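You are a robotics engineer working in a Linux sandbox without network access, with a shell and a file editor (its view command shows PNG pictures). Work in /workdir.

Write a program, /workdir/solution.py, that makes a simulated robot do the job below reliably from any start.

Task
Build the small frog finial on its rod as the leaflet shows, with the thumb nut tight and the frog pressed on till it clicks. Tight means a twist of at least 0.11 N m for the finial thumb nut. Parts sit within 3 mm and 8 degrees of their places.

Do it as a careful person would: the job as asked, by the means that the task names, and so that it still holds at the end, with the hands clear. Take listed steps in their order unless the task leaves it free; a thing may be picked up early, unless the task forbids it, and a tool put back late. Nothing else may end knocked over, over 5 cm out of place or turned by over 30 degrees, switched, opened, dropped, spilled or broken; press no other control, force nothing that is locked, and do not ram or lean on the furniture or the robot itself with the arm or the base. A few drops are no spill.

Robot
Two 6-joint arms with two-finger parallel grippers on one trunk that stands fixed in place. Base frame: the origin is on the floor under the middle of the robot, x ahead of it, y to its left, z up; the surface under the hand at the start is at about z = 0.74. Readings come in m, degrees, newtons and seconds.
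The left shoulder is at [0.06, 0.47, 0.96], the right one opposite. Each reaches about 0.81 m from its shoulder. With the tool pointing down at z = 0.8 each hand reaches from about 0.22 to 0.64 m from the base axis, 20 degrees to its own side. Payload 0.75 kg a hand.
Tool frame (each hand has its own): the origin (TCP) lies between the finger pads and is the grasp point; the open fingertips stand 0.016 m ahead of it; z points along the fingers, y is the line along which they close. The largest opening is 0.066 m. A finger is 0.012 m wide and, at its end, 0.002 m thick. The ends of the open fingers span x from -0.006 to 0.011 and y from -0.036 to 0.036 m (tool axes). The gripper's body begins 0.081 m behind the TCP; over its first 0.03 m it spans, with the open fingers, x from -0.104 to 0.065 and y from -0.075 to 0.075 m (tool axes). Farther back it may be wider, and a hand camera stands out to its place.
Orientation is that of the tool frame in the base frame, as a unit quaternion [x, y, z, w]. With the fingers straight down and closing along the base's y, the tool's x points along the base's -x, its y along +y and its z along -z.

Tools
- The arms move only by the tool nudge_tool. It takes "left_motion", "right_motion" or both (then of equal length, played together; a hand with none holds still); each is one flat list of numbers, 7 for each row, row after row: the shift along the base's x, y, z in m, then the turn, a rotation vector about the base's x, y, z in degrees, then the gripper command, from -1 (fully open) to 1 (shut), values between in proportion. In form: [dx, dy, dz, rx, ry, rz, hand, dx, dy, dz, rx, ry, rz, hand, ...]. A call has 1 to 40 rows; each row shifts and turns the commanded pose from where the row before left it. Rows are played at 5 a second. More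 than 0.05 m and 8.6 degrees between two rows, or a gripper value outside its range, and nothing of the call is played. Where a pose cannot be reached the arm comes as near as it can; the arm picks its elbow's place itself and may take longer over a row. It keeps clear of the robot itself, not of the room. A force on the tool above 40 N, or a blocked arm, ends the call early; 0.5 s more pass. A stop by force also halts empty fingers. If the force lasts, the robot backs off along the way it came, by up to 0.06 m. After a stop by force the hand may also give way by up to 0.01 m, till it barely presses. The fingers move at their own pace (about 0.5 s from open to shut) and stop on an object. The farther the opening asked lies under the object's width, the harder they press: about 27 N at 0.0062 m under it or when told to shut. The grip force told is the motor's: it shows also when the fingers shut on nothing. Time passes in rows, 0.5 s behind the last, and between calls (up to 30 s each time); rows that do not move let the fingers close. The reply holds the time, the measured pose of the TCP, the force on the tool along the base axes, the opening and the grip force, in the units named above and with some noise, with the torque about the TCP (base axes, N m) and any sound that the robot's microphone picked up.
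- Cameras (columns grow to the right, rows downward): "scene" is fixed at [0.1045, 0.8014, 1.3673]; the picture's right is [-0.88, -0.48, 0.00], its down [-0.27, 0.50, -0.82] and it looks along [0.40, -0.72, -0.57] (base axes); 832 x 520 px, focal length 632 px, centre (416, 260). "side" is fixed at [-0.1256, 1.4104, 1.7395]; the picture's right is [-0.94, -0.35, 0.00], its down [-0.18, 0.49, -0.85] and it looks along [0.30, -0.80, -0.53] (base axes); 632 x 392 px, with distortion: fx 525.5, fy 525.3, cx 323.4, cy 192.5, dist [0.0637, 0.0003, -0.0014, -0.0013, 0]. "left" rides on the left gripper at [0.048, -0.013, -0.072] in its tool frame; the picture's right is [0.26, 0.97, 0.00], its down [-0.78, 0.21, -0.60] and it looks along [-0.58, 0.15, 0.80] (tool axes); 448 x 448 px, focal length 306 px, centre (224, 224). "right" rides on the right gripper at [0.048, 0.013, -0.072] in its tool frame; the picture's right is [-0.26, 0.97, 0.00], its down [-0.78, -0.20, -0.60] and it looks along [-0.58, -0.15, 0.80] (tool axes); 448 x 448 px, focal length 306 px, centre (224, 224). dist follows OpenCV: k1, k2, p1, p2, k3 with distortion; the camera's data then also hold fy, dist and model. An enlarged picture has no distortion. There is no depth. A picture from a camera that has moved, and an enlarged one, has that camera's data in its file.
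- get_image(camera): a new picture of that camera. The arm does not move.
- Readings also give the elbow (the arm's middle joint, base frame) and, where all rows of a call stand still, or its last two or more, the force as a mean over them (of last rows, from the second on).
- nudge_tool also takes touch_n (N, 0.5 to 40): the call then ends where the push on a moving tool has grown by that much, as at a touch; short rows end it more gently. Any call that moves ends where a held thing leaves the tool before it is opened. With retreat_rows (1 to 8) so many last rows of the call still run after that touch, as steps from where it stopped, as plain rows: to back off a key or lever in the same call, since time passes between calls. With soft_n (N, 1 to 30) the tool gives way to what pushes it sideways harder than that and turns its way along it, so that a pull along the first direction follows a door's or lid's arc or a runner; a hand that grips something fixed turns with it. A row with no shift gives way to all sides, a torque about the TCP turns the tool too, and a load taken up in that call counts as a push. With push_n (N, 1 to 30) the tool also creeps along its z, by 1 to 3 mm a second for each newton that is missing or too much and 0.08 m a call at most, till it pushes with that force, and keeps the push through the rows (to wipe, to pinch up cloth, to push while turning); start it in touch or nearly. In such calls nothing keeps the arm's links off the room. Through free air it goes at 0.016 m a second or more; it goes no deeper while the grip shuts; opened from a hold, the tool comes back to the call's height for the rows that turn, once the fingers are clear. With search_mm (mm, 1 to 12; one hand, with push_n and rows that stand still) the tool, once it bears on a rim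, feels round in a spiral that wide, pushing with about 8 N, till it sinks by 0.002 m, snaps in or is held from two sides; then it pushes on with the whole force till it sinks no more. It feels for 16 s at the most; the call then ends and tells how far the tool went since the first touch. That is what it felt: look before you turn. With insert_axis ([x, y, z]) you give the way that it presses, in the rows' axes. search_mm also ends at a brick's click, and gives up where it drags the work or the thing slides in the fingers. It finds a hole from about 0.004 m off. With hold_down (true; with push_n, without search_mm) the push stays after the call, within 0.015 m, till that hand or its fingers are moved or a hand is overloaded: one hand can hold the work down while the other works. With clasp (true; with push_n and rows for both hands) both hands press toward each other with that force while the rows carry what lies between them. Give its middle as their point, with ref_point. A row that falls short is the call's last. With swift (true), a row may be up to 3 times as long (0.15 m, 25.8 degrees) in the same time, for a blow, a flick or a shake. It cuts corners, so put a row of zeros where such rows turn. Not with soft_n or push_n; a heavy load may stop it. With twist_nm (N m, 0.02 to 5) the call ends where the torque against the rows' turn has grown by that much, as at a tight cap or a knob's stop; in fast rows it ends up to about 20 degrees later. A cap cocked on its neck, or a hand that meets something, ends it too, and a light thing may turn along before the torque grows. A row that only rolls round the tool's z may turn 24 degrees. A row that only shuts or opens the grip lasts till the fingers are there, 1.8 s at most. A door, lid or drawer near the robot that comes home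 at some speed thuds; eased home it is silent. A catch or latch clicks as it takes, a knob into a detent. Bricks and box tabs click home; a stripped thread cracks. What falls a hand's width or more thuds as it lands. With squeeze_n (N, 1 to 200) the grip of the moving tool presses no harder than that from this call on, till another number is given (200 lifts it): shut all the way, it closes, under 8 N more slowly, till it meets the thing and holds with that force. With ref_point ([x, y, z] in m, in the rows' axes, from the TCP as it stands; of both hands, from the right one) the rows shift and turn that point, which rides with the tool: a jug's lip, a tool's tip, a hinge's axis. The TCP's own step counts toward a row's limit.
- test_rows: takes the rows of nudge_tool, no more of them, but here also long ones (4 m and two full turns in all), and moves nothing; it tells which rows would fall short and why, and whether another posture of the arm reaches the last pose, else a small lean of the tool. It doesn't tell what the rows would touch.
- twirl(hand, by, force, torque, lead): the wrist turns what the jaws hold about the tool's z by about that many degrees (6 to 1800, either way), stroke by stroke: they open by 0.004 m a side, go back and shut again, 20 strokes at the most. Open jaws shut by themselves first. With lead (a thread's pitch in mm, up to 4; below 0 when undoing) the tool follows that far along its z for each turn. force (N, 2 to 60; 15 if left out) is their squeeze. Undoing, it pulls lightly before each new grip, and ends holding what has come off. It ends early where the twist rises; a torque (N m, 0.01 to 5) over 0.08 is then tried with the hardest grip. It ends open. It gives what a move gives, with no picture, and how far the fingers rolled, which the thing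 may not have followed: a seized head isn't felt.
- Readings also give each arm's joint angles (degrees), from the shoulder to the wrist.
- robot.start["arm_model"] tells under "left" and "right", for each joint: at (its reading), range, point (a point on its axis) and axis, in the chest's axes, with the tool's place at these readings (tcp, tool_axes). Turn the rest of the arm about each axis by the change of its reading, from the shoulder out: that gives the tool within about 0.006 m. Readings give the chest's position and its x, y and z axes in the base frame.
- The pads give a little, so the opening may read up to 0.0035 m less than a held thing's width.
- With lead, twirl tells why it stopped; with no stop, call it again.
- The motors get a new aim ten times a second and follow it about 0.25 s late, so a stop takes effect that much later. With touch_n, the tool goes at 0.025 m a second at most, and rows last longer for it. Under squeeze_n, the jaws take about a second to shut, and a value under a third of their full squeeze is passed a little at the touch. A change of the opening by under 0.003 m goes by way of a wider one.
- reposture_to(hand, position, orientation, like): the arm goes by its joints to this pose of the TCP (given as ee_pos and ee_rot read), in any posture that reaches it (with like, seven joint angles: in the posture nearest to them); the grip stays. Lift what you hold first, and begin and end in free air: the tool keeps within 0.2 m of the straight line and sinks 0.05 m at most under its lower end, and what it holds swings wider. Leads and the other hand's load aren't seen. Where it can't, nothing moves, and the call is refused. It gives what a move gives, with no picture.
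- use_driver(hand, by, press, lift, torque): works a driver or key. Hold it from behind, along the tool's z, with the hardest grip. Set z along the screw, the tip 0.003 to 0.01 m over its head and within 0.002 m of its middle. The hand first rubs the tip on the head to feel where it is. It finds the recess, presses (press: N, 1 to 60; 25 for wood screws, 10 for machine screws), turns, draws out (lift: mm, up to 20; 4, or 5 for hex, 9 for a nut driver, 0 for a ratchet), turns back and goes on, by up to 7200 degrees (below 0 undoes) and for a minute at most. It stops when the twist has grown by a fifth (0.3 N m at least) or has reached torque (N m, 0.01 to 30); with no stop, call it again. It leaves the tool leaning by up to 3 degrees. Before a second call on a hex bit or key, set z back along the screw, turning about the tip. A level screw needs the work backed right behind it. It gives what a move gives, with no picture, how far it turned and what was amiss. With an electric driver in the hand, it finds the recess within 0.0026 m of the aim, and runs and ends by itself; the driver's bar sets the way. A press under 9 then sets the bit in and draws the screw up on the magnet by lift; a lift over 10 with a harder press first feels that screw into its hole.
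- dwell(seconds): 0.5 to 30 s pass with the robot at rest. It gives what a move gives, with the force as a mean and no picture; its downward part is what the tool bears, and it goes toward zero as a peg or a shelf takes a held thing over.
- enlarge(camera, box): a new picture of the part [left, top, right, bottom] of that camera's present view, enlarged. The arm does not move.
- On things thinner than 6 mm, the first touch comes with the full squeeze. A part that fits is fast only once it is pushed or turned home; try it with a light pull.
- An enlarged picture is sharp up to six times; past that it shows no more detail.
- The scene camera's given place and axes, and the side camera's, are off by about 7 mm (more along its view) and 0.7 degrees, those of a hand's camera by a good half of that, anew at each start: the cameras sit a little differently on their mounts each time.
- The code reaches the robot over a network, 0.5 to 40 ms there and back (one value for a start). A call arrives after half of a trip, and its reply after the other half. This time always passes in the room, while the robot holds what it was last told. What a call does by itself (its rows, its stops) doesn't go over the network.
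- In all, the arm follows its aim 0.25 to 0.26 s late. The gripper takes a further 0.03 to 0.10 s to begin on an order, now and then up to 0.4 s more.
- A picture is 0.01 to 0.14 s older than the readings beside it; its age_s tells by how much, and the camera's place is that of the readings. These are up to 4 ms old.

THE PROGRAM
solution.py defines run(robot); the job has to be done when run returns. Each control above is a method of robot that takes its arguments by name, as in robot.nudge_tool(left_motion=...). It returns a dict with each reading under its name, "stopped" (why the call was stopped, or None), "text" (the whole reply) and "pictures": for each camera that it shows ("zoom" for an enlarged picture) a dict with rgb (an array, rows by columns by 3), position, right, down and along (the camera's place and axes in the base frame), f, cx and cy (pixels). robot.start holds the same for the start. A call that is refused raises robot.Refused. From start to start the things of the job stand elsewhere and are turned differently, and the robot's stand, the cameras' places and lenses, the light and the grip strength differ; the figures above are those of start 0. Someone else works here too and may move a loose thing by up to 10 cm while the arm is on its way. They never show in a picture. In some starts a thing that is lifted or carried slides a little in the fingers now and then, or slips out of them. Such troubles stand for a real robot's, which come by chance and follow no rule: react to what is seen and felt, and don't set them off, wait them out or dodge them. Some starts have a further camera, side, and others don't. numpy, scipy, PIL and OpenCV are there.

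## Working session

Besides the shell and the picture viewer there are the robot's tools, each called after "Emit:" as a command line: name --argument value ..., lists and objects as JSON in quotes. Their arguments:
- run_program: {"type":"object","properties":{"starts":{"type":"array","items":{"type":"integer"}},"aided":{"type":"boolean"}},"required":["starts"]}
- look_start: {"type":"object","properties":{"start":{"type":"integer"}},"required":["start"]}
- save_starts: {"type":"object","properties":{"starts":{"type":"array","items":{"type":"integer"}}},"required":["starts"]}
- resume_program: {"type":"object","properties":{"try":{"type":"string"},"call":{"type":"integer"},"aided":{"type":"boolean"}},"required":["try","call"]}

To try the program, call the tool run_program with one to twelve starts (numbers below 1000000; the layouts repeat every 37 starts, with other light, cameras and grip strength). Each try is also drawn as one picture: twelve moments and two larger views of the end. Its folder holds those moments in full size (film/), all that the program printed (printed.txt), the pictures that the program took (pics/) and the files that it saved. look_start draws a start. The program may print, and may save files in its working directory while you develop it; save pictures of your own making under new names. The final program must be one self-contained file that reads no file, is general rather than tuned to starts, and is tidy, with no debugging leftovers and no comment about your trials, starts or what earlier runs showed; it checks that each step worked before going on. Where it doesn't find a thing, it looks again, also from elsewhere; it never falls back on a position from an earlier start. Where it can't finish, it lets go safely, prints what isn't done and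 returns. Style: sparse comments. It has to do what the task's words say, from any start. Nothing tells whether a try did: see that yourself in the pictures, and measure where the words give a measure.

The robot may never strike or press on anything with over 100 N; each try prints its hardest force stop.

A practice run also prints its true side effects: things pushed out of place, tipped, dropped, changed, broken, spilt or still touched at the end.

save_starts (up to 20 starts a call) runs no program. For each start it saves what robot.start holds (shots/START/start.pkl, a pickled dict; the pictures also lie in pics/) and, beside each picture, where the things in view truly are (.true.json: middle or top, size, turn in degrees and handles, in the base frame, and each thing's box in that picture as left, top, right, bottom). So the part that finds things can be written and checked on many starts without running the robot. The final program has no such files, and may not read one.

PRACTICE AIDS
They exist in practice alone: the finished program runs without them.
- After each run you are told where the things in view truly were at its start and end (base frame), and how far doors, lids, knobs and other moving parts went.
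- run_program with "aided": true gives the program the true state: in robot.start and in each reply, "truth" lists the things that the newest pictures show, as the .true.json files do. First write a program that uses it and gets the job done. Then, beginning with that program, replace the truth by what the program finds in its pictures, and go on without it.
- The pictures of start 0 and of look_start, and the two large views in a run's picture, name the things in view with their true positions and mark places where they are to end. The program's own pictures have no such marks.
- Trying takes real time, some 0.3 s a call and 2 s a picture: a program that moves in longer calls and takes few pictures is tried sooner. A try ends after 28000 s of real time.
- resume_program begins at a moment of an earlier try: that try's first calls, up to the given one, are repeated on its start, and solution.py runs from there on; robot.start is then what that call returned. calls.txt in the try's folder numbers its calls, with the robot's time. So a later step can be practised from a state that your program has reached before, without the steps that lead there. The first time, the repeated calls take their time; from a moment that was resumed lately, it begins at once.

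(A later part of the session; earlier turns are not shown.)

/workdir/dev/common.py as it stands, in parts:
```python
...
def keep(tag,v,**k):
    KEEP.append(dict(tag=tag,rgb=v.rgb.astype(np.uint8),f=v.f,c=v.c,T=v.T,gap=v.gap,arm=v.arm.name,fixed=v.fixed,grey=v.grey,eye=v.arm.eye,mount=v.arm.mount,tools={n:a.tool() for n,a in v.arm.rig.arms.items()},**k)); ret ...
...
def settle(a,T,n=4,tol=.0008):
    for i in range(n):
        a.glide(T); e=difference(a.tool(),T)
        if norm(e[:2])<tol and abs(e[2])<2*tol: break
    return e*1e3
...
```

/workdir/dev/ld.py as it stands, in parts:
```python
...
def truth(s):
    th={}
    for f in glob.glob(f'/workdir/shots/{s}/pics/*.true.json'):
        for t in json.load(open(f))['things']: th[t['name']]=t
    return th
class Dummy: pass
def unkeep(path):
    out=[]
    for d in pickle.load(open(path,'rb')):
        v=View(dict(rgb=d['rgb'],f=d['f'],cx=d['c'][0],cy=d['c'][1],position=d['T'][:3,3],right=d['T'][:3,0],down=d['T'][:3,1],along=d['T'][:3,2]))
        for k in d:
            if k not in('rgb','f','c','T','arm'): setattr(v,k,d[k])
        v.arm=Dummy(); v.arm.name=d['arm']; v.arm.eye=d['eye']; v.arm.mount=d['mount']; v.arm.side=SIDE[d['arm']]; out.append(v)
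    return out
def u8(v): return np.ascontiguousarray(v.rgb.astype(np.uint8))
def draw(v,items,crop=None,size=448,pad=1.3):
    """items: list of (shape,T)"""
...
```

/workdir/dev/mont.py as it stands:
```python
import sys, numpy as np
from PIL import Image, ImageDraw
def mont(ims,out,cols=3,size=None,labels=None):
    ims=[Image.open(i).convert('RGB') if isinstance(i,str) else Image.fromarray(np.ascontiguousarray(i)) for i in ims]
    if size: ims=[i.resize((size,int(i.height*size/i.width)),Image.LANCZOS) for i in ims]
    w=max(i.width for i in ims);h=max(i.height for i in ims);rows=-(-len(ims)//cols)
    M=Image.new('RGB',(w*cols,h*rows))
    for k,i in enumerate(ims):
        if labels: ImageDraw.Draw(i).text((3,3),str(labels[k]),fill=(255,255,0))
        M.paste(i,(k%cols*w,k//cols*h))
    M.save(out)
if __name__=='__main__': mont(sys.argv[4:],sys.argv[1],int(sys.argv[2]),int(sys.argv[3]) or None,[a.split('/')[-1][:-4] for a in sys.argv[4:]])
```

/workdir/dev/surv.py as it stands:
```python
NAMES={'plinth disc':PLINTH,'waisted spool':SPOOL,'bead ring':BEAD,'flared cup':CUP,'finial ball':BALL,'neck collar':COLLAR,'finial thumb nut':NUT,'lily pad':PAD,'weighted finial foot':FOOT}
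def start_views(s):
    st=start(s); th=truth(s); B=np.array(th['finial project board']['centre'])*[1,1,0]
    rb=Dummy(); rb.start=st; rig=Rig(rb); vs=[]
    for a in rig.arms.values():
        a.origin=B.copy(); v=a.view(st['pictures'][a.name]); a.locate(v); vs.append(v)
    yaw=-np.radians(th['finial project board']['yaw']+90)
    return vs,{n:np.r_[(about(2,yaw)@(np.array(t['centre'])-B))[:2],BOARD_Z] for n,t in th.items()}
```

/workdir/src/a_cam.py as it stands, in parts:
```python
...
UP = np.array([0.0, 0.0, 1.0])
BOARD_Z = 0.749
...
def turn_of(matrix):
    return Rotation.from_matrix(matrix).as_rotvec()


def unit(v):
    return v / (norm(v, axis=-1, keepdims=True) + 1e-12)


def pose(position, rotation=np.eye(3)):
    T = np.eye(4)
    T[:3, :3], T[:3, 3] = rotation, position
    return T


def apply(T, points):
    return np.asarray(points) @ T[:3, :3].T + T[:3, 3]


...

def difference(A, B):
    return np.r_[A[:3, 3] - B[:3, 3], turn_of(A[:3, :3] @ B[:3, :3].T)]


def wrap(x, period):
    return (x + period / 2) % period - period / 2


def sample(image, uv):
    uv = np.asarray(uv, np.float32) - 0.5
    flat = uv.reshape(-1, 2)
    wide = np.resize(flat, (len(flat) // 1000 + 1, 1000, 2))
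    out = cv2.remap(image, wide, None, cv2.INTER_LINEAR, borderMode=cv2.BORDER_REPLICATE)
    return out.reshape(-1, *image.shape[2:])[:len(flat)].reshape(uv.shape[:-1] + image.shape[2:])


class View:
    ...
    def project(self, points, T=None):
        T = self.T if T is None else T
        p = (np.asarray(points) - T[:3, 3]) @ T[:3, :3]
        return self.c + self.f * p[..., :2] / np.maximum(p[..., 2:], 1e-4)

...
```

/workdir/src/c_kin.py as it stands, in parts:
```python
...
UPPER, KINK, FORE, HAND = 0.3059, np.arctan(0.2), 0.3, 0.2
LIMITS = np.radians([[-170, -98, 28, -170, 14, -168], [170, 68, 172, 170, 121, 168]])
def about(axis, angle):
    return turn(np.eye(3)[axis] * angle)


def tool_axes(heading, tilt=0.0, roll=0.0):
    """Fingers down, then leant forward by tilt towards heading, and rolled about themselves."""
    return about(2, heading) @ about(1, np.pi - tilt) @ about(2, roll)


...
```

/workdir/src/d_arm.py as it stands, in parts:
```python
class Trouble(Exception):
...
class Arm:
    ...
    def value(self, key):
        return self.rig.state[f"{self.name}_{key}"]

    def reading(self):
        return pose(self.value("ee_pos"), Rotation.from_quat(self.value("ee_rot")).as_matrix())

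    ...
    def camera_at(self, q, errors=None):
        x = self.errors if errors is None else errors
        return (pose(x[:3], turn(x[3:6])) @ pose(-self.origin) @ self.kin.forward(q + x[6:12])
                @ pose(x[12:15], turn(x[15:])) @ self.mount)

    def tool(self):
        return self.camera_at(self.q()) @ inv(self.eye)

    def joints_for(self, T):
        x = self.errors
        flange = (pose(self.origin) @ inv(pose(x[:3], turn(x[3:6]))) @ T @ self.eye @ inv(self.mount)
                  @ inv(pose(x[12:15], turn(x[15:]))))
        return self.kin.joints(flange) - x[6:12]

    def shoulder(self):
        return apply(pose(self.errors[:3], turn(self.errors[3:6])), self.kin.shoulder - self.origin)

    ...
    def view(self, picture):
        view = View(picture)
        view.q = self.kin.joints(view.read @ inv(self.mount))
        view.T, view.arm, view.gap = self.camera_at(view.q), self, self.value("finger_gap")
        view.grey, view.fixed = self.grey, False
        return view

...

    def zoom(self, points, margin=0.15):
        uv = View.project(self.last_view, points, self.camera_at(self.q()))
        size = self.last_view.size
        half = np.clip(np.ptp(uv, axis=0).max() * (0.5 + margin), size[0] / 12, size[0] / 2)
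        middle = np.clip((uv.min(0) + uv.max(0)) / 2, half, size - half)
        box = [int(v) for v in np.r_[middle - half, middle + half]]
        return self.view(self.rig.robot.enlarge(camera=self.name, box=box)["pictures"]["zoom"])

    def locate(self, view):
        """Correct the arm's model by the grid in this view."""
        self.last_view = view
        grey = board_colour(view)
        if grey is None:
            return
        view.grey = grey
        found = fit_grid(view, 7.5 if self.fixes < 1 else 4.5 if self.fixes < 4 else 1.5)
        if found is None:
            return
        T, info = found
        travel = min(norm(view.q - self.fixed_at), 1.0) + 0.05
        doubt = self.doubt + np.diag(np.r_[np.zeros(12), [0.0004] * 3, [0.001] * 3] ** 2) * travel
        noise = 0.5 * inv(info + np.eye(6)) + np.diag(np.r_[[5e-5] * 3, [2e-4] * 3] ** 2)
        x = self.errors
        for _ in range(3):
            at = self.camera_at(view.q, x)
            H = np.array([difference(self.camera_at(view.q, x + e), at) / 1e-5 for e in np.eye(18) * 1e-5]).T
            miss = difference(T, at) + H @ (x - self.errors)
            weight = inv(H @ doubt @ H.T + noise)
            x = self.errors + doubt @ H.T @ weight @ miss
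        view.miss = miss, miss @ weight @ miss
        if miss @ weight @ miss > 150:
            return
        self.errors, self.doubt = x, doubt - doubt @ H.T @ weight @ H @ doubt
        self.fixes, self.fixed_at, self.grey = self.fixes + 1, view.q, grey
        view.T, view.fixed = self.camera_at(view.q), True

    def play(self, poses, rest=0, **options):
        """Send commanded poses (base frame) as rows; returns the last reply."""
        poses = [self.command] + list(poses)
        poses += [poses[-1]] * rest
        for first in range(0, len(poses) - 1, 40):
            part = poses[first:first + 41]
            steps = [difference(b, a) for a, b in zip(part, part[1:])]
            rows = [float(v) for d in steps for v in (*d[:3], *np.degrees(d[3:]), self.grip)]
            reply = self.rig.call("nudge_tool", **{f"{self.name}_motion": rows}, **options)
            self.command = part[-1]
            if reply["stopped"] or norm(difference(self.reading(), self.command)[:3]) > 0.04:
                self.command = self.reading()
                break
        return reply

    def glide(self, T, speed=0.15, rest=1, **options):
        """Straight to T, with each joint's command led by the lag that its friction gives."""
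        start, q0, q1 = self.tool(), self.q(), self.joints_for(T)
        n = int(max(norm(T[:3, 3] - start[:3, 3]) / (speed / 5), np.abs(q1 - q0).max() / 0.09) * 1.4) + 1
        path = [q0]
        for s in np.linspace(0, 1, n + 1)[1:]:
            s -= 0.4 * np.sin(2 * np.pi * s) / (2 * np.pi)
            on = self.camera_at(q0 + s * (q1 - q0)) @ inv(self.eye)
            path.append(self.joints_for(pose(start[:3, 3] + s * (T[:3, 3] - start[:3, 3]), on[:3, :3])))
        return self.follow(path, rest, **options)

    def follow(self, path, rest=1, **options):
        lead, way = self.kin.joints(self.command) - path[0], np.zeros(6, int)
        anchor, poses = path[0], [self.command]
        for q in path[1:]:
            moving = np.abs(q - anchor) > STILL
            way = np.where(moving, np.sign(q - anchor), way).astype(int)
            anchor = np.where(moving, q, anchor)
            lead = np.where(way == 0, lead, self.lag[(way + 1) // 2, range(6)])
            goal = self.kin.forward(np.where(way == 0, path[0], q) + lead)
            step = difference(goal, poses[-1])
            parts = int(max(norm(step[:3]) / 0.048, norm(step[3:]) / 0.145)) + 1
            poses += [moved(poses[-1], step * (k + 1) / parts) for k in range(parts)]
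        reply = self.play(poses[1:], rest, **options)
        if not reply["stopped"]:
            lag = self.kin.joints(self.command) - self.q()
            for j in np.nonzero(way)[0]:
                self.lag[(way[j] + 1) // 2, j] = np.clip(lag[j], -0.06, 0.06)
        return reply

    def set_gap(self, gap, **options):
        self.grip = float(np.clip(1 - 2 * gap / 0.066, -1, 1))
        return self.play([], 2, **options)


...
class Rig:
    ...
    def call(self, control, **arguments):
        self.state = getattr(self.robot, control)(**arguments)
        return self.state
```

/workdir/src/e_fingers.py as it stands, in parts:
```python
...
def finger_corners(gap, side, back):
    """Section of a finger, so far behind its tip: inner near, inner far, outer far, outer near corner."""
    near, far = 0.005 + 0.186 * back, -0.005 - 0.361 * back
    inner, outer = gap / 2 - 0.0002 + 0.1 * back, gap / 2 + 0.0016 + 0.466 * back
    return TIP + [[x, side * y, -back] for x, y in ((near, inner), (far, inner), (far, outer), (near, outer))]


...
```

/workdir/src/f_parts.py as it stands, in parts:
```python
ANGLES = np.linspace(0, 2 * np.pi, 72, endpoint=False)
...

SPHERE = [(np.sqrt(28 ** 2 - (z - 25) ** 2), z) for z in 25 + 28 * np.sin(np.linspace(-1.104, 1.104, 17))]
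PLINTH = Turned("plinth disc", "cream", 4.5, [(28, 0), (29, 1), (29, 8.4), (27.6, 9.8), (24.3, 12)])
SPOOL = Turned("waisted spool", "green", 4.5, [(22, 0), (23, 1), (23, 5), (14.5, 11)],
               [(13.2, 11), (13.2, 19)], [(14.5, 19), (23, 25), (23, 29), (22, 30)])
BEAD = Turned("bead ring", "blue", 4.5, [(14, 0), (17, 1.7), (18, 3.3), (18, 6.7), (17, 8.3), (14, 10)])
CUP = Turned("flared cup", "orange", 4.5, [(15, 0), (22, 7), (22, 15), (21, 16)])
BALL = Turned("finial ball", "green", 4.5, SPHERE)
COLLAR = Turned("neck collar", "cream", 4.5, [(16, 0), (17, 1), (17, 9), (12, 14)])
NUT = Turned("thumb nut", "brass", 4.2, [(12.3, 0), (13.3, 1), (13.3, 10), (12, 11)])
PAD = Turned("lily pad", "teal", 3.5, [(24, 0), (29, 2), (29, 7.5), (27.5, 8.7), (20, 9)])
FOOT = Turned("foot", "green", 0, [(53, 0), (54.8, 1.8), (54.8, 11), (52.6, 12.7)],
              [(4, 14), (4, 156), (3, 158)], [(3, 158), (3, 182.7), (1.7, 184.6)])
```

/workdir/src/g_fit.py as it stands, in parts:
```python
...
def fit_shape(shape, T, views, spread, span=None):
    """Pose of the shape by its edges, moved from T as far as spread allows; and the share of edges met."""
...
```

```bash
cd /workdir; python3 - <<'E'
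s=open('src/f_parts.py').read()
s=s.replace('''

SPHERE = [''','''

class Figure:
    """A mirror-symmetric figure of rounded limbs, each from one ball (x, y, z, radius in mm) to another."""

    def __init__(self, name, colour, *limbs):
        self.name, self.colour, self.bore = name, colour, 0.0
        half = np.vstack([np.linspace(limb[:4], limb[4:], 7) for limb in limbs]) / 1000
        balls = np.vstack([half, half * [1, -1, 1, 1]])
        self.centres, self.radii = balls[:, :3], balls[:, 3]
        spokes = unit(np.array(list(itertools.product((-1, 0, 1), repeat=3))))
        self.cloud = (self.centres[::3, None] + self.radii[::3, None, None] * spokes).reshape(-1, 3)
        self.cloud[:, 2] = np.maximum(self.cloud[:, 2], 0)
        self.radius, self.height = norm(self.cloud[:, :2], axis=1).max(), self.cloud[:, 2].max()

    def edges(self, T, view):
        camera = apply(inv(T), view.T[:3, 3])
        sight = unit(self.centres - camera)
        u = unit(np.cross(sight, [0.3, 0.5, 0.1]))
        out = u[:, None] * np.cos(ANGLES[::3, None]) + np.cross(sight, u)[:, None] * np.sin(ANGLES[::3, None])
        points = (self.centres[:, None] + self.radii[:, None, None] * out).reshape(-1, 3)
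        gap = norm(self.centres - camera, axis=1) ** 2 - (unit(points - camera) @ (self.centres - camera).T) ** 2
        free = np.all(gap > (self.radii - 0.00005) ** 2, 1) & (points[:, 2] > 0)
        points, out = points[free], out.reshape(-1, 3)[free]
        uv = view.project(apply(T, points))
        kept = np.unique(np.round(uv * norm(camera) / view.f / 0.0016), axis=0, return_index=True)[1]
        return points[kept], unit(view.project(apply(T, points + 0.0002 * out)) - uv)[kept]


SPHERE = [''')
s+='''FROG = Figure("frog", "green",
              (-8.7, -0.5, 10.2, 13.0, 1.6, 0.7, 21.5, 12.2), (2.4, 0.4, 27.5, 10.7, 13.3, 0.0, 29.3, 6.5),
              (7.3, 5.0, 32.9, 4.4, 6.9, 6.9, 36.0, 4.6), (-15.0, 10.9, 7.0, 6.9, -2.1, 17.7, 10.6, 5.5),
              (-1.4, 18.3, 9.9, 3.8, -11.6, 16.6, 3.0, 4.0), (-10.7, 17.4, 2.4, 2.8, 4.0, 19.9, 1.6, 2.4),
              (6.4, 9.6, 19.1, 4.8, 12.2, 10.7, 5.5, 3.0), (12.5, 12.0, 2.0, 1.2, 19.0, 15.0, 1.5, 1.6),
              (13.3, 10.0, 2.6, 1.2, 18.7, 11.0, 1.4, 1.9), (12.5, 9.0, 2.0, 1.0, 19.2, 6.9, 1.5, 1.4),
              (-11.0, 0.0, 7.7, 10.0, -13.7, 9.2, 8.0, 7.8), (3.7, 0.4, 17.2, 9.3, 4.5, 6.1, 19.2, 7.7))
'''
open('src/f_parts.py','w').write(s)
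E
cat > tmp/frog4.py <<'E'
exec(open('dev/ld.py').read())
import time
K=unkeep('runs/010_start3/keep.pkl'); F,C=pickle.load(open('tmp/fc.pkl','rb'))
ims=[]
for v in [v for v in K if v.tag=='frog'][::3]:
    t=time.time(); T,s=fit_shape(FROG,F,[v],[.003,.003,0,0,0,.1]); print(difference(T,F)*1e3,s,time.time()-t)
g=[v for v in K if v.tag=='fgrip'][0]
T,s=fit_shape(FROG,F,[g],[.003,.003,.001,.02,.02,.1],[.004,.004,0]); print('grip',difference(T,F)*1e3,s); ims.append(draw(g,[(FROG,T)]))
held=inv(g.T@inv(g.arm.eye))@T
v=[v for v in K if v.tag=='fheld'][0]; T0=v.T@inv(v.arm.eye)@held
T,s=fit_shape(FROG,T0,[v],[.002,.002,.002,.03,.03,.03],[.002]*3); print('held',difference(T,T0)*1e3,s); ims.append(draw(v,[(FROG,T)]))
held=inv(v.T@inv(v.arm.eye))@T
for v in [v for v in K if v.tag=='under']:
    T0=v.tools['right']@held; v.fingers=[]
    T,s=fit_shape(FROG,T0,[v],[.002,.002,.002,.02,.02,.02],[.004]*3); print('under',difference(T,T0)*1e3,s); ims.append(draw(v,[(FROG,T)]))
    g=np.mgrid[25:-25:-.1,-25:25:.1]; P=np.stack([g[0],g[1],0*g[0]],-1)/1e3
    im=np.clip(sample(v.rgb,v.project(apply(T,P)))*2.5,0,255).astype(np.uint8)[26:474,26:474].copy()
    for k in range(-20,21,5): cv2.line(im,(224+10*k,0),(224+10*k,448 if k==0 else 10),(255,0,0)); cv2.line(im,(0,224+10*k),(448 if k==0 else 10,224+10*k),(255,0,0))
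    if abs(unit(v.T[:3,3]-T[:3,3])@T[:3,2])>.3: ims.append(im)
mont(ims,'tmp/a.png',4,400)
E
python3 tmp/frog4.py
```

```text
[-0.14  0.19 -0.   -0.   -0.   -1.19] 0.7447891835537492 0.06562542915344238
[ 0.12 -0.01 -0.    0.    0.    0.41] 0.7641522790209393 0.046365976333618164
[-0.03 -0.07  0.   -0.    0.    2.47] 0.7737322276548229 0.04540610313415527
[ 0.06 -0.2   0.   -0.    0.   -6.25] 0.7768215284403158 0.0405726432800293
[-0.    0.1  -0.    0.    0.    1.51] 0.73628686223496 0.057196855545043945
grip [  3.06   1.98   0.03  -6.86 -10.97 -12.22] 0.33321590086640096
held [-0.97  1.79  0.29  8.13  1.7  -1.18] 0.291107168661789
under [-3.28 -2.74  1.22 -8.23  2.35  1.4 ] 0.3796411309784178
under [ -3.38  -4.17   1.73 -12.26   1.69  -0.58] 0.3353201083301422
under [-4.02 -1.77  0.   10.63  0.83  0.76] 0.3769422085624045
under [ -2.78  -2.69   0.44 -10.18   4.11   7.11] 0.32453191994570835
```

View /workdir/tmp/a.png

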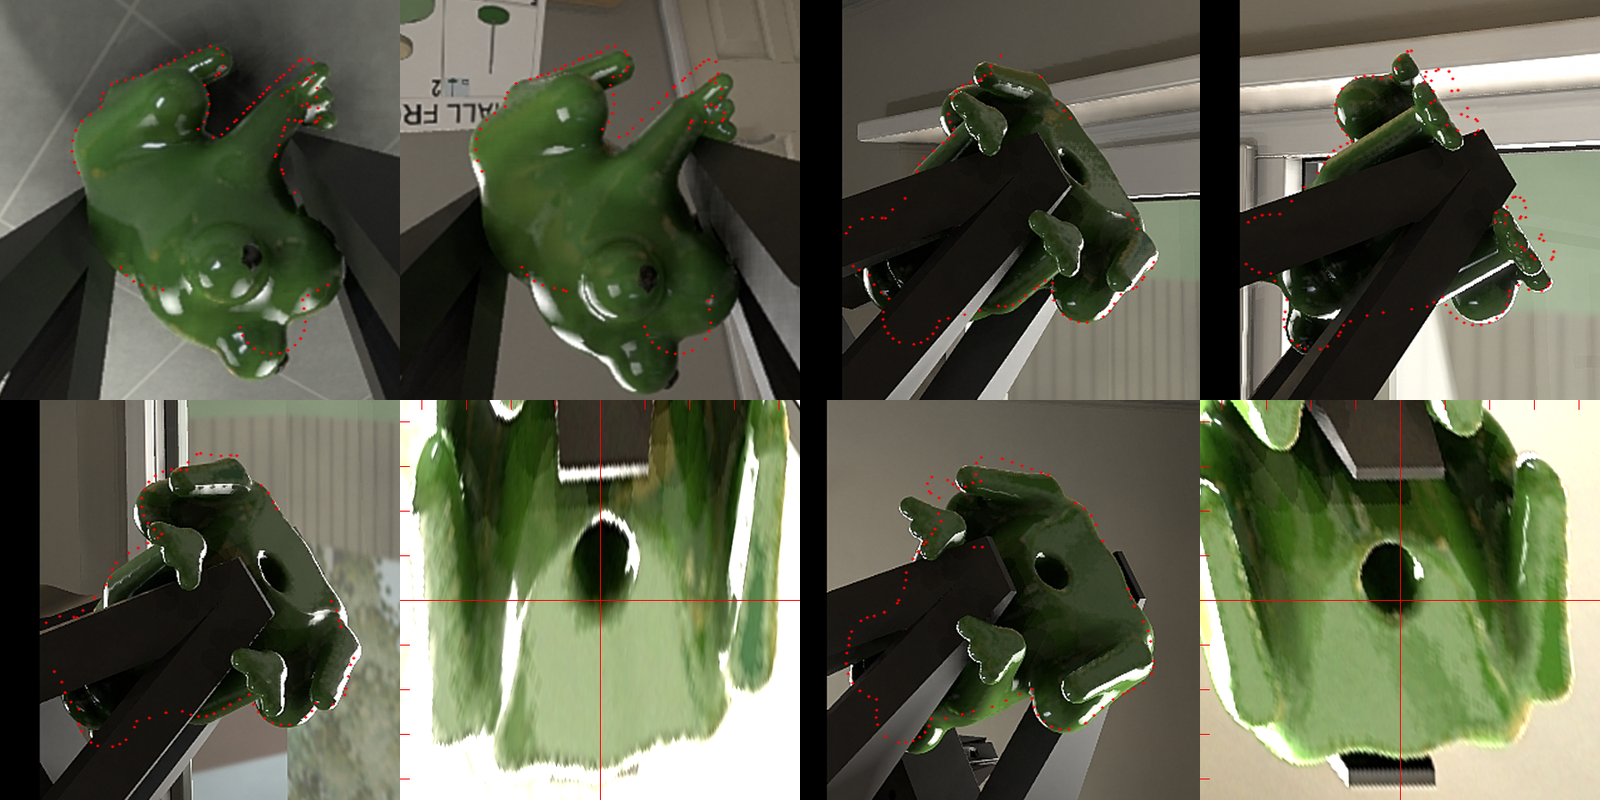

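```bash
cd /workdir; python3 - <<'E'
s=open('tmp/frog4.py').read()
s=s.replace("T,s=fit_shape(FROG,F,[g],[.003,.003,.001,.02,.02,.1],[.004,.004,0]);","T,s=max((fit_shape(FROG,F@pose([0,0,.002],about(1,b)@about(0,a)),[g],[.003,.003,.003,.1,.1,.1],[.005,.005,.003]) for b in (-.3,-.15,0,.15,.3) for a in (-.15,0,.15)),key=lambda r:r[1]); print(turn_of((inv(F)@T)[:3,:3]),apply(inv(F),T[:3,3])*1e3);")
s=s.replace("[.002,.002,.002,.03,.03,.03]","[.002,.002,.002,.06,.06,.06]").replace("[.002,.002,.002,.02,.02,.02]","[.002,.002,.002,.04,.04,.04]")
open('tmp/frog4.py','w').write(s)
E
python3 tmp/frog4.py
```

```text
[-0.14  0.19 -0.   -0.   -0.   -1.19] 0.7447891835537492 0.049999237060546875
[ 0.12 -0.01 -0.    0.    0.    0.41] 0.7641522790209393 0.04629778861999512
[-0.03 -0.07  0.   -0.    0.    2.47] 0.7737322276548229 0.03892397880554199
[ 0.06 -0.2   0.   -0.    0.   -6.25] 0.7768215284403158 0.04100346565246582
[-0.    0.1  -0.    0.    0.    1.51] 0.73628686223496 0.04277443885803223
[-0.02 -0.13 -0.01] [ 5.27 -0.34  3.83]
grip [  3.49   3.96   3.83  92.53 -92.89  -7.45] 0.667837920843078
held [ -1.02   0.41   0.87 -13.32  62.77  11.62] 0.6410005479508766
under [-1.19 -0.15 -0.14 14.52  4.25 13.31] 0.5826559725781048
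under [ -0.21  -0.71  -0.37  10.79  13.8  -14.42] 0.5057435760831172
under [-1.76  0.88 -0.79 13.53  2.57  3.15] 0.6484871937197914
under [-0.92  0.27 -0.56  7.44  6.63 -7.16] 0.5994369733315106
```

View /workdir/tmp/a.png

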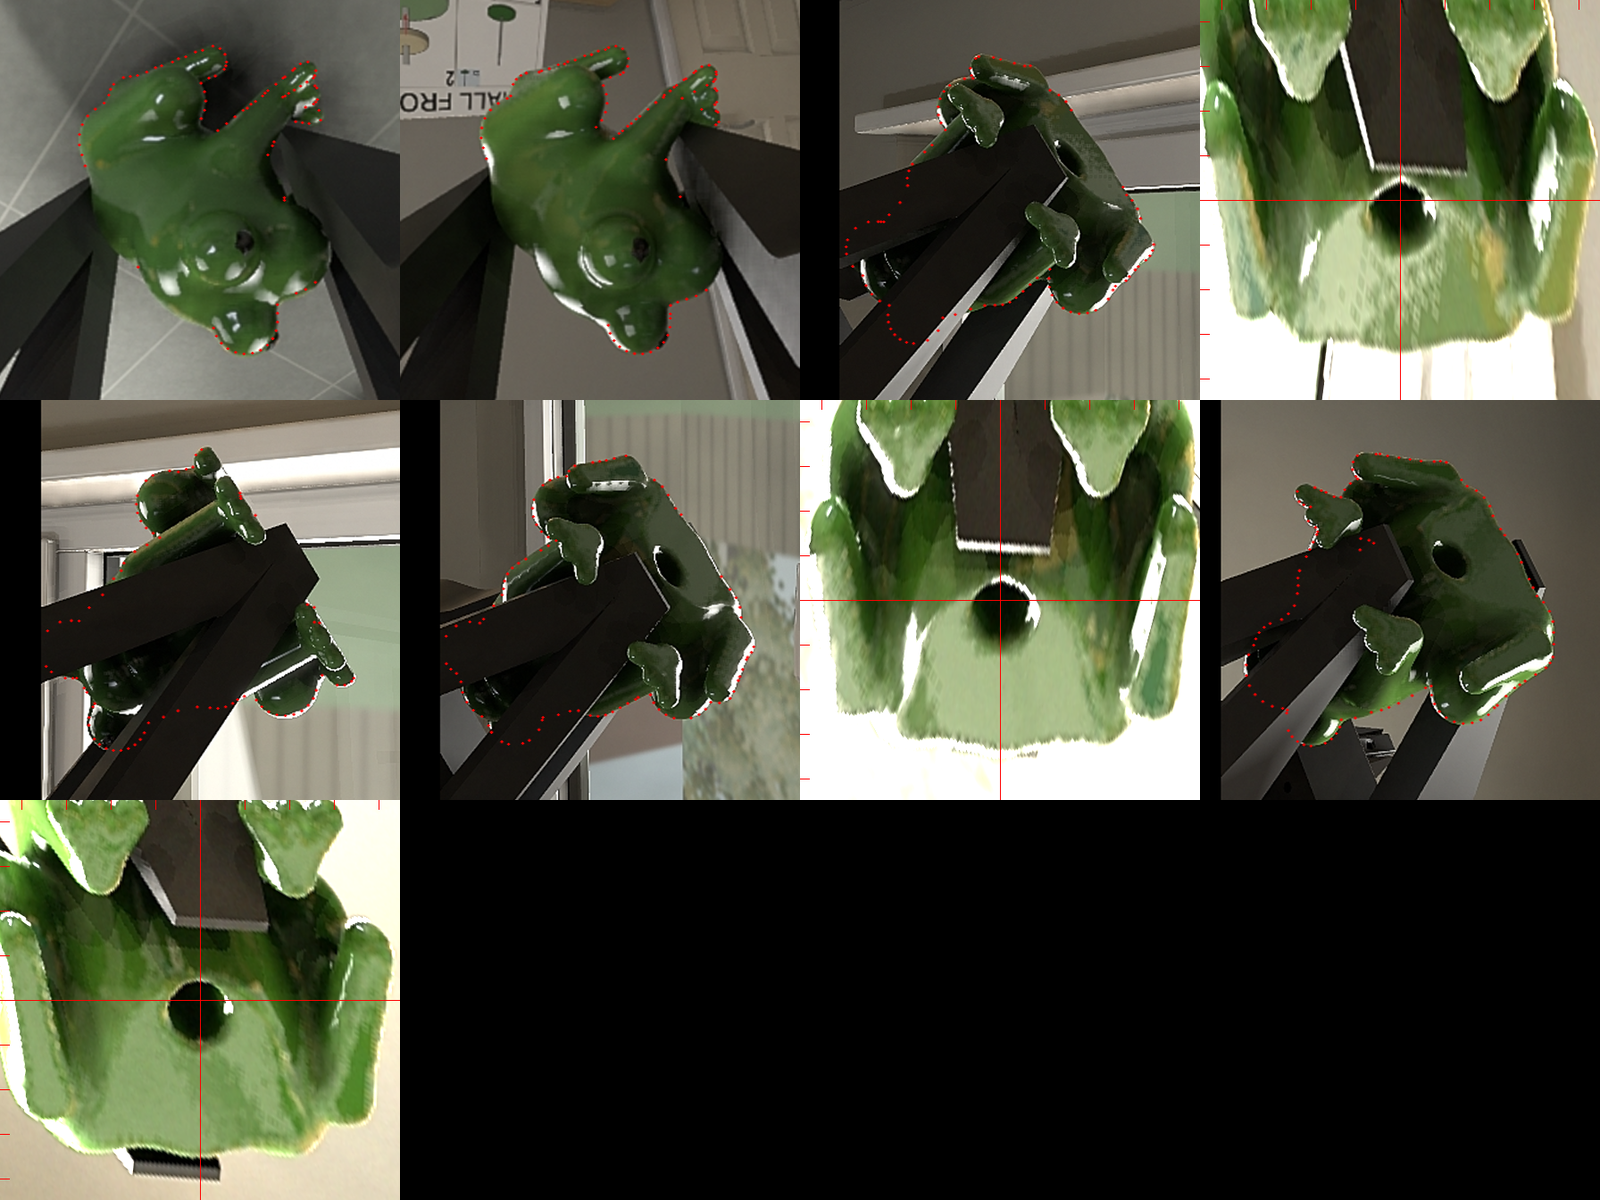

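```bash
cd /workdir; python3 - <<'E'
import re,ast
s=open('src/f_parts.py').read()
i=s.index('FROG = Figure')
L=ast.literal_eval(s[i+len('FROG = Figure'):])[2:]
L=[tuple(round(v+1.2,1) if k%4==0 else v for k,v in enumerate(l)) for l in L]
s=s[:i]+'FROG = Figure("frog", "green",\n'+',\n'.join('              '+f'{L[k]}, {L[k+1]}' for k in range(0,12,2))+')\n'
open('src/f_parts.py','w').write(s)
E
cat > tmp/v.py <<'E'
exec(open('dev/ld.py').read())
print([truth(s)['weighted finial foot']['yaw'] for s in range(20)])
K=unkeep('runs/009_start3/keep.pkl')
V=[v for v in K if v.tag in('foot','survey')]
ims=[]
for v in V[1:2]+V[4:5]+V[6:7]+V[9:13]+V[14:15]:
    im=u8(v)
    for k,col in ((.3,(255,0,0)),(.45,(0,255,255)),(.6,(255,255,0))):
      for y in (-.2,.2):
        P=np.array([[.205+k*h,y,.74+h] for h in np.linspace(0,.265,30)])
        for p in v.project(P): cv2.circle(im,tuple(int(x) for x in p),1,col,-1)
    for p in v.project([[.205,y,.74] for y in np.linspace(-.3,.3,61)]): cv2.circle(im,tuple(int(x) for x in p),1,(255,0,255),-1)
    ims.append(im)
mont(ims,'tmp/a.png',4,400)
E
python3 tmp/v.py
```

```text
[-132.0, 94.0, 176.0, -89.0, -85.0, -75.0, -176.0, -111.0, -106.0, 47.0, -93.0, 150.0, 17.0, 179.0, -169.0, -140.0, 3.0, -131.0, -24.0, 176.0]
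```

View /workdir/tmp/a.png

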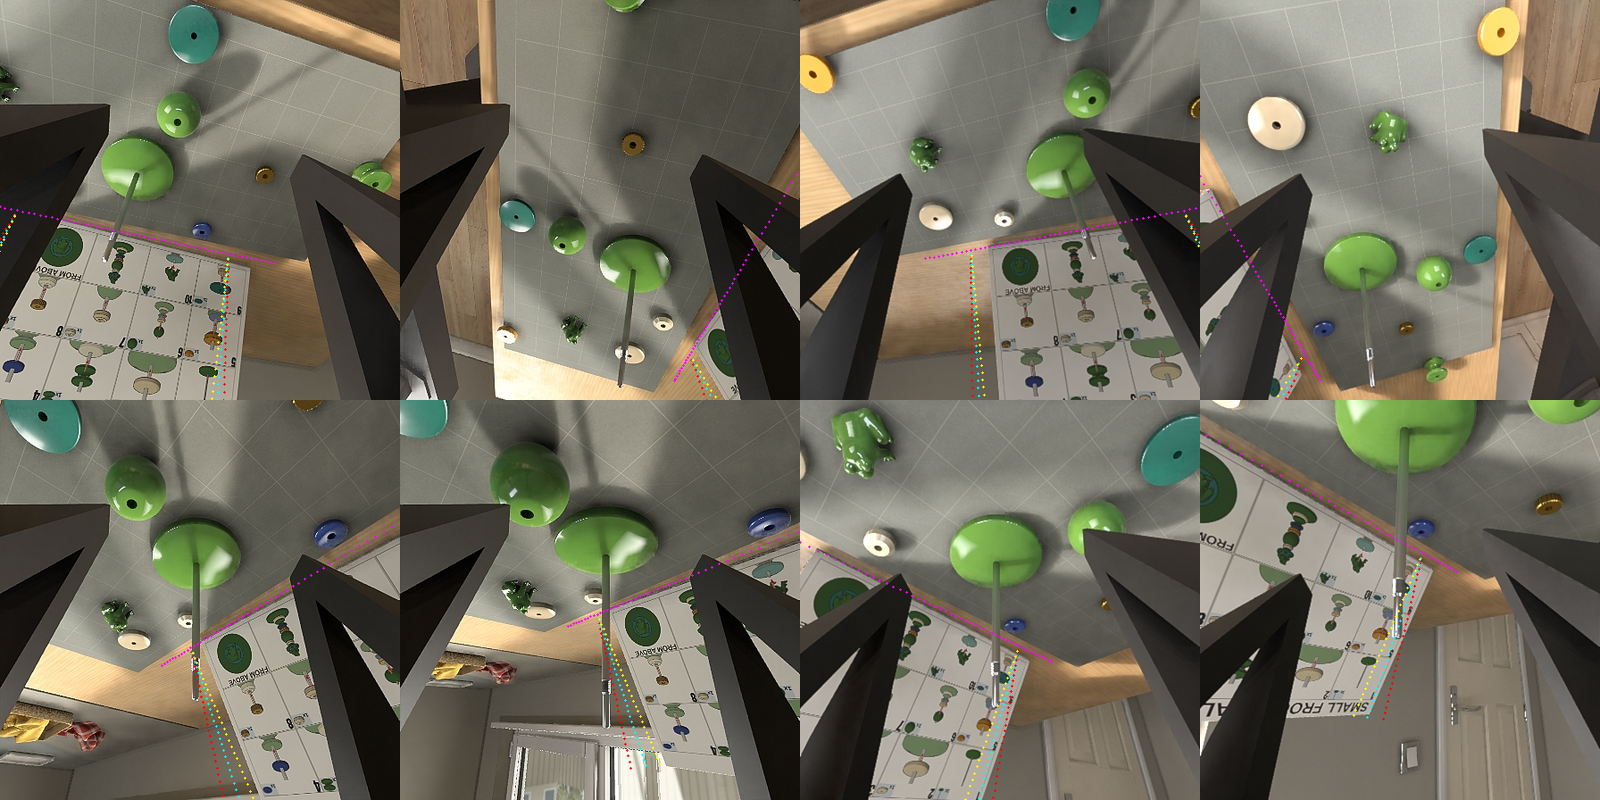

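```bash
cd /workdir; python3 - <<'E'
s=open('src/d_arm.py').read()
old=s[s.index("    def zoom(self"):s.index("    def locate(self")]
open('dev/common.py','a').write('\n'+'\n'.join(l[4:] for l in old.split('\n'))+'Arm.zoom=zoom\n')
s=s.replace(old,'')
old=s[s.index("    def play(self"):s.index("    def follow(self")]
new='''    def play(self, poses, rest=0, **options):
        """Send commanded poses (base frame) as rows; returns the last reply."""
        poses = [self.command] + list(poses)
        poses += [poses[-1]] * rest
        for first in range(0, len(poses) - 1, 40):
            part = poses[first:first + 41]
            steps = [difference(b, a) for a, b in zip(part, part[1:])]
            rows = [float(v) for d in steps for v in (*d[:3], *np.degrees(d[3:]), self.grip)]
            reply = self.rig.call("nudge_tool", **{f"{self.name}_motion": rows}, **options)
            self.command = part[-1]
            if reply["stopped"]:
                self.command = self.reading()
                break
        return reply

    def path(self, start, T, speed):
        """Joint angles that take the tool straight from start to T, easing in and out."""
        q0, q1 = self.joints_for(start), self.joints_for(T)
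        n = int(max(norm(T[:3, 3] - start[:3, 3]) / (speed / 5), np.abs(q1 - q0).max() / 0.09) * 1.4) + 1
        path = [q0]
        for s in np.linspace(0, 1, n + 1)[1:]:
            s -= 0.4 * np.sin(2 * np.pi * s) / (2 * np.pi)
            axes = self.tool(q0 + s * (q1 - q0))[:3, :3]
            path.append(self.joints_for(pose(start[:3, 3] + s * (T[:3, 3] - start[:3, 3]), axes)))
        return path

    def glide(self, T, speed=0.15, rest=1, **options):
        return self.follow(self.path(self.tool(), T, speed), rest, **options)

'''
s=s.replace(old,new)
s=s.replace('''    def tool(self):
        return self.camera_at(self.q()) @ inv(self.eye)
''','''    def tool(self, q=None):
        return self.camera_at(self.q() if q is None else q) @ inv(self.eye)
''')
s=s.replace('''    def follow(self, path, rest=1, **options):
''','''    def follow(self, path, rest=1, **options):
        """Go along the path, with each joint's command led by the lag that its friction gives."""
''')
s=s.replace('''    def set_gap(self''','''    def settle(self, T, point=np.zeros(3), across=0.0008, along=0.002, tries=5):
        """Glide until that point of the tool is where T puts it; returns what is left."""
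        for _ in range(tries):
            miss = apply(self.tool(), point) - apply(T, point)
            if norm(miss[:2]) < across and abs(miss[2]) < along and norm(difference(self.tool(), T)[3:]) < 0.03:
                break
            self.glide(T, 0.05)
        return apply(self.tool(), point) - apply(T, point)

    def set_gap(self''')
open('src/d_arm.py','w').write(s)
s=open('src/a_cam.py').read()
s=s.replace('''def difference(A, B):''','''def raised(T, height):
    return pose(T[:3, 3] + height * UP, T[:3, :3])


def difference(A, B):''')
open('src/a_cam.py','w').write(s)
E
cat > src/h_room.py <<'E'


def block(*spans):
    axes = [np.linspace(a, b, int((b - a) / 0.015) + 2) for a, b in spans]
    return np.array(np.meshgrid(*axes)).reshape(3, -1).T


PALM = np.vstack([block((-0.03, 0.03), (-0.075, 0.075), (-0.11, -0.081)),
                  block((-0.112, -0.03), (-0.024, 0.024), (-0.125, -0.092)),
                  block((0.03, 0.07), (-0.035, 0.035), (-0.1, -0.067))])
LINK_RADIUS = 0.038


def apart(points, posts):
    """Least distance of the points from upright cylinders given as x, y, radius, top."""
    side = norm(points[:, None, :2] - posts[:, :2], axis=2) - posts[:, 2]
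    return np.hypot(np.maximum(side, 0), np.maximum(points[:, None, 2] - posts[:, 3], 0)).min()


def room(arm, T, gap, posts, load=None):
    """How far the arm, with its tool at T, and what it holds stay from the posts, the board and the leaflet."""
    fingers = [finger_corners(gap, side, back) for side in (1, -1) for back in np.arange(0, 0.09, 0.012)]
    fingers = apply(T, np.vstack(fingers + ([] if load is None else [load])))
    palm, wrist = apply(T, PALM), apply(T, [0, 0, -HAND])
    q = arm.joints_for(T)
    elbow = arm.shoulder() + UPPER * (about(2, q[0]) @ about(1, q[1] + KINK))[:, 2]
    links = np.vstack([np.linspace(apply(T, [0, 0, -0.13]), wrist, 5), np.linspace(wrist, elbow, 16)])
    leaflet = np.min(0.2 + 0.5 * (palm[:, 2] - BOARD_Z) - palm[:, 0])
    return min(apart(fingers, posts), apart(palm, posts) - 0.005, apart(links, posts) - LINK_RADIUS,
               palm[:, 2].min() - BOARD_Z, leaflet)


def strain(arm, T):
    """A cost that grows as the joints near their limits, and is infinite beyond them."""
    q = arm.joints_for(T)
    spare = np.minimum(q - LIMITS[0], LIMITS[1] - q)
    return np.inf if spare.min() < 0 else np.sum(np.maximum(1 - spare / 0.2, 0) ** 2) + 0.1 * abs(q[3]) + 0.05 * abs(q[5])


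def overhead(arm, T, height):
    """T at that height or more, drawn towards the shoulder until it is in reach."""
    T = raised(T, max(height - T[2, 3], 0))
    back = unit((arm.shoulder() - T[:3, 3]) * [1, 1, 0])
    for _ in range(30):
        if arm.joints_for(T)[2] > LIMITS[0, 2] + 0.1:
            break
        T = pose(T[:3, 3] + 0.01 * back, T[:3, :3])
    return T


def route(arm, goal, posts, load=None):
    """Poses to pass on a free way to the goal."""
    start, gap = arm.tool(), arm.value("finger_gap")
    need = min(0.025, *(room(arm, T, gap, posts, load) - 0.004 for T in (start, goal)))
    best = -1, None
    for height in (0.0, 0.88, 1.0, 1.04):
        a, b = overhead(arm, start, height), overhead(arm, goal, height)
        heading = arm.heading((a[:3, 3] + b[:3, 3]) / 2)
        home = pose(np.r_[(arm.shoulder() + about(2, heading) @ [0.38, 0, 0])[:2], max(height, 0.9)], tool_axes(heading))
        for via in ([a], [b], [a, b], [a, home, b]):
            stops = [start] + [T for T in via if min(norm(T - start), norm(T - goal)) > 0.001] + [goal]
            path = [q for T0, T1 in zip(stops, stops[1:]) for q in arm.path(T0, T1, 0.15)[1:]]
            if np.all((np.array(path) > LIMITS[0] - 0.1) & (np.array(path) < LIMITS[1] + 0.03)):
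                free = min(room(arm, arm.tool(q), gap, posts, load) for q in path)
                if free >= need:
                    return stops[1:]
                best = max(best, (free, stops[1:]), key=lambda option: option[0])
    if best[0] < 0.5 * need:
        raise Trouble(f"no free way was found for the {arm.name} arm")
    return best[1]
E
cat > src/j_job.py <<'E'


ORDER = [PLINTH, SPOOL, BEAD, CUP, BALL, COLLAR, NUT, PAD, FROG]
SEAT = dict(zip(ORDER, BOARD_Z + 0.014 + np.cumsum([0] + [part.height for part in ORDER[:-1]])))
ROD_TOP = BOARD_Z + FOOT.height
GRIP_LEVEL = {SPOOL: 0.027, CUP: 0.011, BALL: 0.025, FROG: 0.0106}
PAD_POINT = np.array([0.003, 0.0, 0.0095])
OPEN = 0.066
TILTS = np.radians(np.arange(0, 46, 2.5))


def grip_on(part, place, heading, tilt):
    """The tool's pose with its pads on the part's widest band and its fingertips just off the board."""
    axes = tool_axes(heading, tilt)
    level = max(GRIP_LEVEL.get(part, 0), 0.001 + 0.0051 * (np.cos(tilt) + np.sin(tilt)))
    return pose(apply(place, [-0.0009 * (part is FROG), 0, level]) - axes @ PAD_POINT, axes)


def opening(part):
    return min(2 * part.radius + 0.016, OPEN)


class Job:
    def __init__(self, robot):
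        self.rig = Rig(robot)
        self.arms = list(self.rig.arms.values())
        self.places, self.built = {}, []

    def posts(self, *but):
        posts = [(*T[:2, 3], part.radius, T[2, 3] + part.height) for part, T in self.places.items()
                 if part is not FOOT and part not in but]
        if FOOT in self.places:
            axis = self.places[FOOT][:2, 3]
            posts += [(*axis, FOOT.radius, SEAT[PLINTH])] + [(*axis, 0.004, ROD_TOP)] * (FOOT not in but)
            posts += [(*axis, part.radius, SEAT[part] + part.height) for part in self.built if FOOT not in but]
            return np.array(posts)
        return np.array([(0, 0, 1, ROD_TOP)])

    def travel(self, arm, goal, load=None, but=()):
        for other in self.arms:
            if other is not arm:
                self.park(other)
        for T in route(arm, goal, self.posts(*but), load):
            if arm.glide(T)["stopped"]:
                raise Trouble(f"the {arm.name} arm was stopped on its way: {self.rig.state['stopped']}")

    def park(self, arm):
        point = arm.shoulder() + [0.27, -0.03 * arm.side, 0.1]
        if norm(arm.tool()[:3, 3] - point) > 0.04:
            for T in route(arm, pose(point, tool_axes(arm.heading(point))), self.posts()):
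                arm.glide(T)

    def on_rod(self, z, yaw=0.0):
        return pose([*self.places[FOOT][:2, 3], z], about(2, yaw))

    def lowest(self, part, tilt):
        """How far down the rod the part can be carried before the rod's tip nears the palm."""
        grip = grip_on(part, np.eye(4), 0, tilt)
        return max(SEAT[part], ROD_TOP - apply(grip, PAD_POINT)[2] - (0.074 + PAD_POINT[2]) / np.cos(tilt))

    def threading(self, part, arm, tilt):
        """Cost and heading of the best way to bring the part over the rod with that tilt."""
        ahead = arm.heading(self.on_rod(0)[:3, 3])
        return min((sum(strain(arm, grip_on(part, self.on_rod(z), heading, tilt))
                        for z in (ROD_TOP + 0.012, self.lowest(part, tilt))), heading)
                   for heading in ahead + np.radians([0, -20, 20, -40, 40]))

    def gripping(self, part, place, arm, tilt, headings):
        """Cost and heading of the best grip from the board with that tilt."""
        best, posts = (np.inf, 0.0), self.posts(part)
        for heading in headings:
            T = grip_on(part, place, heading, tilt)
            cost = strain(arm, T)
            if cost < best[0]:
                cost += strain(arm, raised(T, 0.065))
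            if cost < best[0]:
                free = room(arm, T, opening(part), posts)
                cost += np.inf if free < 0.006 else 3 * max(1 - free / 0.025, 0) ** 2
                best = min(best, (cost, heading))
        return best

    def headings(self, part, place, arm):
        if part is FROG:
            return turn_of(place[:3, :3])[2] + np.array([0, np.pi])
        return arm.heading(place[:3, 3]) + np.radians(np.arange(-165, 166, 15))

    def plan(self, part, place):
        """Cost, arm, tilt and heading of the best grip from which the part can go straight onto the rod."""
        best = np.inf, None, 0.0, 0.0
        for arm, tilt in itertools.product(self.arms, TILTS[TILTS < 0.62]):
            cost = 3 * tilt
            if cost < best[0]:
                cost += self.threading(part, arm, tilt)[0]
            if cost < best[0]:
                more, heading = self.gripping(part, place, arm, tilt, self.headings(part, place, arm))
                if cost + more < best[0]:
                    best = cost + more, arm, tilt, heading
        return best
E
cat > tmp/v.py <<'E'
exec(open('dev/ld.py').read()); exec(open('dev/surv.py').read())
import time
NAMES['little frog']=FROG
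for s in range(20):
    st=start(s); th=truth(s); B=np.array(th['finial project board']['centre'])*[1,1,0]
    rb=Dummy(); rb.start=st; J=Job(rb)
    for a in J.arms: a.origin=B
    for n,P in NAMES.items(): J.places[P]=pose([*(th[n]['centre']-B)[:2],BOARD_Z],about(2,np.radians(th[n]['yaw']-90)))
    out=[]; t=time.time()
    for P in ORDER:
        c,a,tilt,h=J.plan(P,J.places[P]); out.append('   ----     ' if a is None else f'{a.name[0]}{np.degrees(tilt):3.0f}{np.degrees(wrap(h-a.heading(J.places[P][:3,3]),2*np.pi)):4.0f}{c:4.1f}')
        del J.places[P]; J.built.append(P)
    print(f'{s:2}',' | '.join(out),round(time.time()-t,1))
E
python3 tmp/v.py
```

```text
 0 r 35  75 3.0 | l 28 -30 1.6 | l 25 -15 1.5 | l 25  30 1.6 | l 28 120 1.8 | r 35 -90 2.9 | l 25 -30 1.6 | l 28   0 1.6 | l 25  -0 1.4 1.0
 1 r 18   0 1.0 |    ----      | r 18   0 1.0 | r 18 -60 1.3 |    ----      | r 18  30 1.1 |    ----      |    ----      | r 18 -33 1.3 0.9
 2 r  0   0 0.0 | l 32   0 1.9 | l 30 -30 1.8 | r 18 -15 1.6 | r 35   0 2.3 | r  0 -45 0.2 | r  0   0 0.0 | r 18   0 1.1 | r  0  18 0.0 1.3
 3 r 20  15 1.1 | l 35-135 2.8 | l 35   0 1.9 | r 20-135 1.4 | r 22   0 1.2 | r 20   0 1.0 | l 35 -90 2.3 | r 20   0 1.0 | r 20  21 1.3 0.9
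 4 l 15   0 0.8 | l  2   0 0.1 | l  0   0 0.0 | r  2   0 0.2 | l  2   0 0.1 | l  0   0 0.0 | l  0 -45 0.7 | l  0   0 0.0 |    ----      0.7
 5 r 18  30 1.1 | l 10 -30 0.7 | l  7   0 0.4 | l  7   0 0.4 | l 10   0 0.5 | r 18   0 0.9 | l  7   0 0.4 | l  7   0 0.4 |    ----      0.8
 6    ----      |    ----      | l 12   0 0.8 |    ----      | l  2   0 0.2 | l  2   0 0.1 | l 22  30 1.5 | l  2   0 0.1 |    ----      1.0
 7 l 25   0 1.3 | l 28   0 1.4 | l 25  30 1.5 |    ----      | l 28   0 1.4 |    ----      | l 25  30 1.6 | l 25  15 1.5 |    ----      1.0
 8 r 30 -30 1.8 | r 32   0 1.9 | l 35-105 2.2 | r 30-135 1.9 | l 35  30 2.5 | r 30  15 1.7 | l 35-135 2.2 | l 35-135 2.2 | r 30  94 1.9 1.3
 9 r 30  90 1.9 | l 15   0 0.8 | l 12-105 1.1 | r 30 -30 1.8 | l 12   0 0.9 | l 12 -15 0.7 | l 12  60 0.9 | l 12   0 0.7 | r 30-162 3.4 1.2
10 r  0   0 0.0 | l 28 -45 1.7 | r  0   0 0.0 | r  0  75 0.3 | r  2   0 0.2 | r  5   0 0.6 | r 15   0 0.8 | r  0 -15 0.2 | r  0  72 0.1 1.4
11 r 25 -30 1.5 | r 28   0 1.5 | l 25   0 1.7 | r 25  45 1.6 | l 28 -45 1.8 | r 25-135 1.6 | l 28-120 1.8 | l 25 -30 1.7 | l 28  16 1.6 1.6
12 r 28-105 1.8 | l 35 -30 2.1 | l 32  90 2.1 | r 28-135 1.8 | l 35-135 2.2 | r 28   0 1.5 | r 28 135 1.8 | l 32   0 1.7 | r 28-111 1.8 1.3
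13 l  0 -15 0.0 | l  0   0 0.0 | l  0   0 0.0 | r 30-135 1.9 | l  0   0 0.0 | l 20   0 1.2 | l 20 -15 1.3 | l  0 -30 0.1 | l 18 -36 1.2 0.7
14 r 18-135 1.3 | r 35   0 2.5 |    ----      | r 18 -45 1.2 | r 20 -30 1.2 | r 35   0 2.7 | r 18  15 1.1 | r 18   0 1.0 | r 18 -73 1.2 1.1
15    ----      | l 25   0 1.4 | l 25-135 1.6 | l 25  30 1.5 | l 25 -15 1.5 | l 25   0 1.3 | l 25-135 1.6 | l 22   0 1.5 |    ----      1.0
16 r  5   0 0.3 | l 15   0 0.9 | l 15   0 0.8 | r  5   0 0.4 | r  7   0 0.4 | r  5   0 0.3 | l 15 -60 1.1 | l 15 -45 1.0 | r  5 -64 0.5 1.1
17 r 20-105 1.4 | r 20   0 1.2 |    ----      | r 20 120 1.3 |    ----      | r 20   0 1.0 | r 20  30 1.3 |    ----      | r 18  13 1.6 1.3
18 r 18  45 1.2 |    ----      |    ----      | r 18   0 0.9 | r 20   0 1.0 | r 35 -15 3.5 |    ----      | r 35   0 2.2 | r 18 154 1.7 1.3
19 r  0 -45 0.1 | l 18   0 0.9 | l 15 -45 1.1 | r 15   0 0.9 | l 18   0 0.9 | r  0   0 0.0 | r 12 -45 0.9 | l 15   0 0.9 | r  0 -32 0.1 1.4
```

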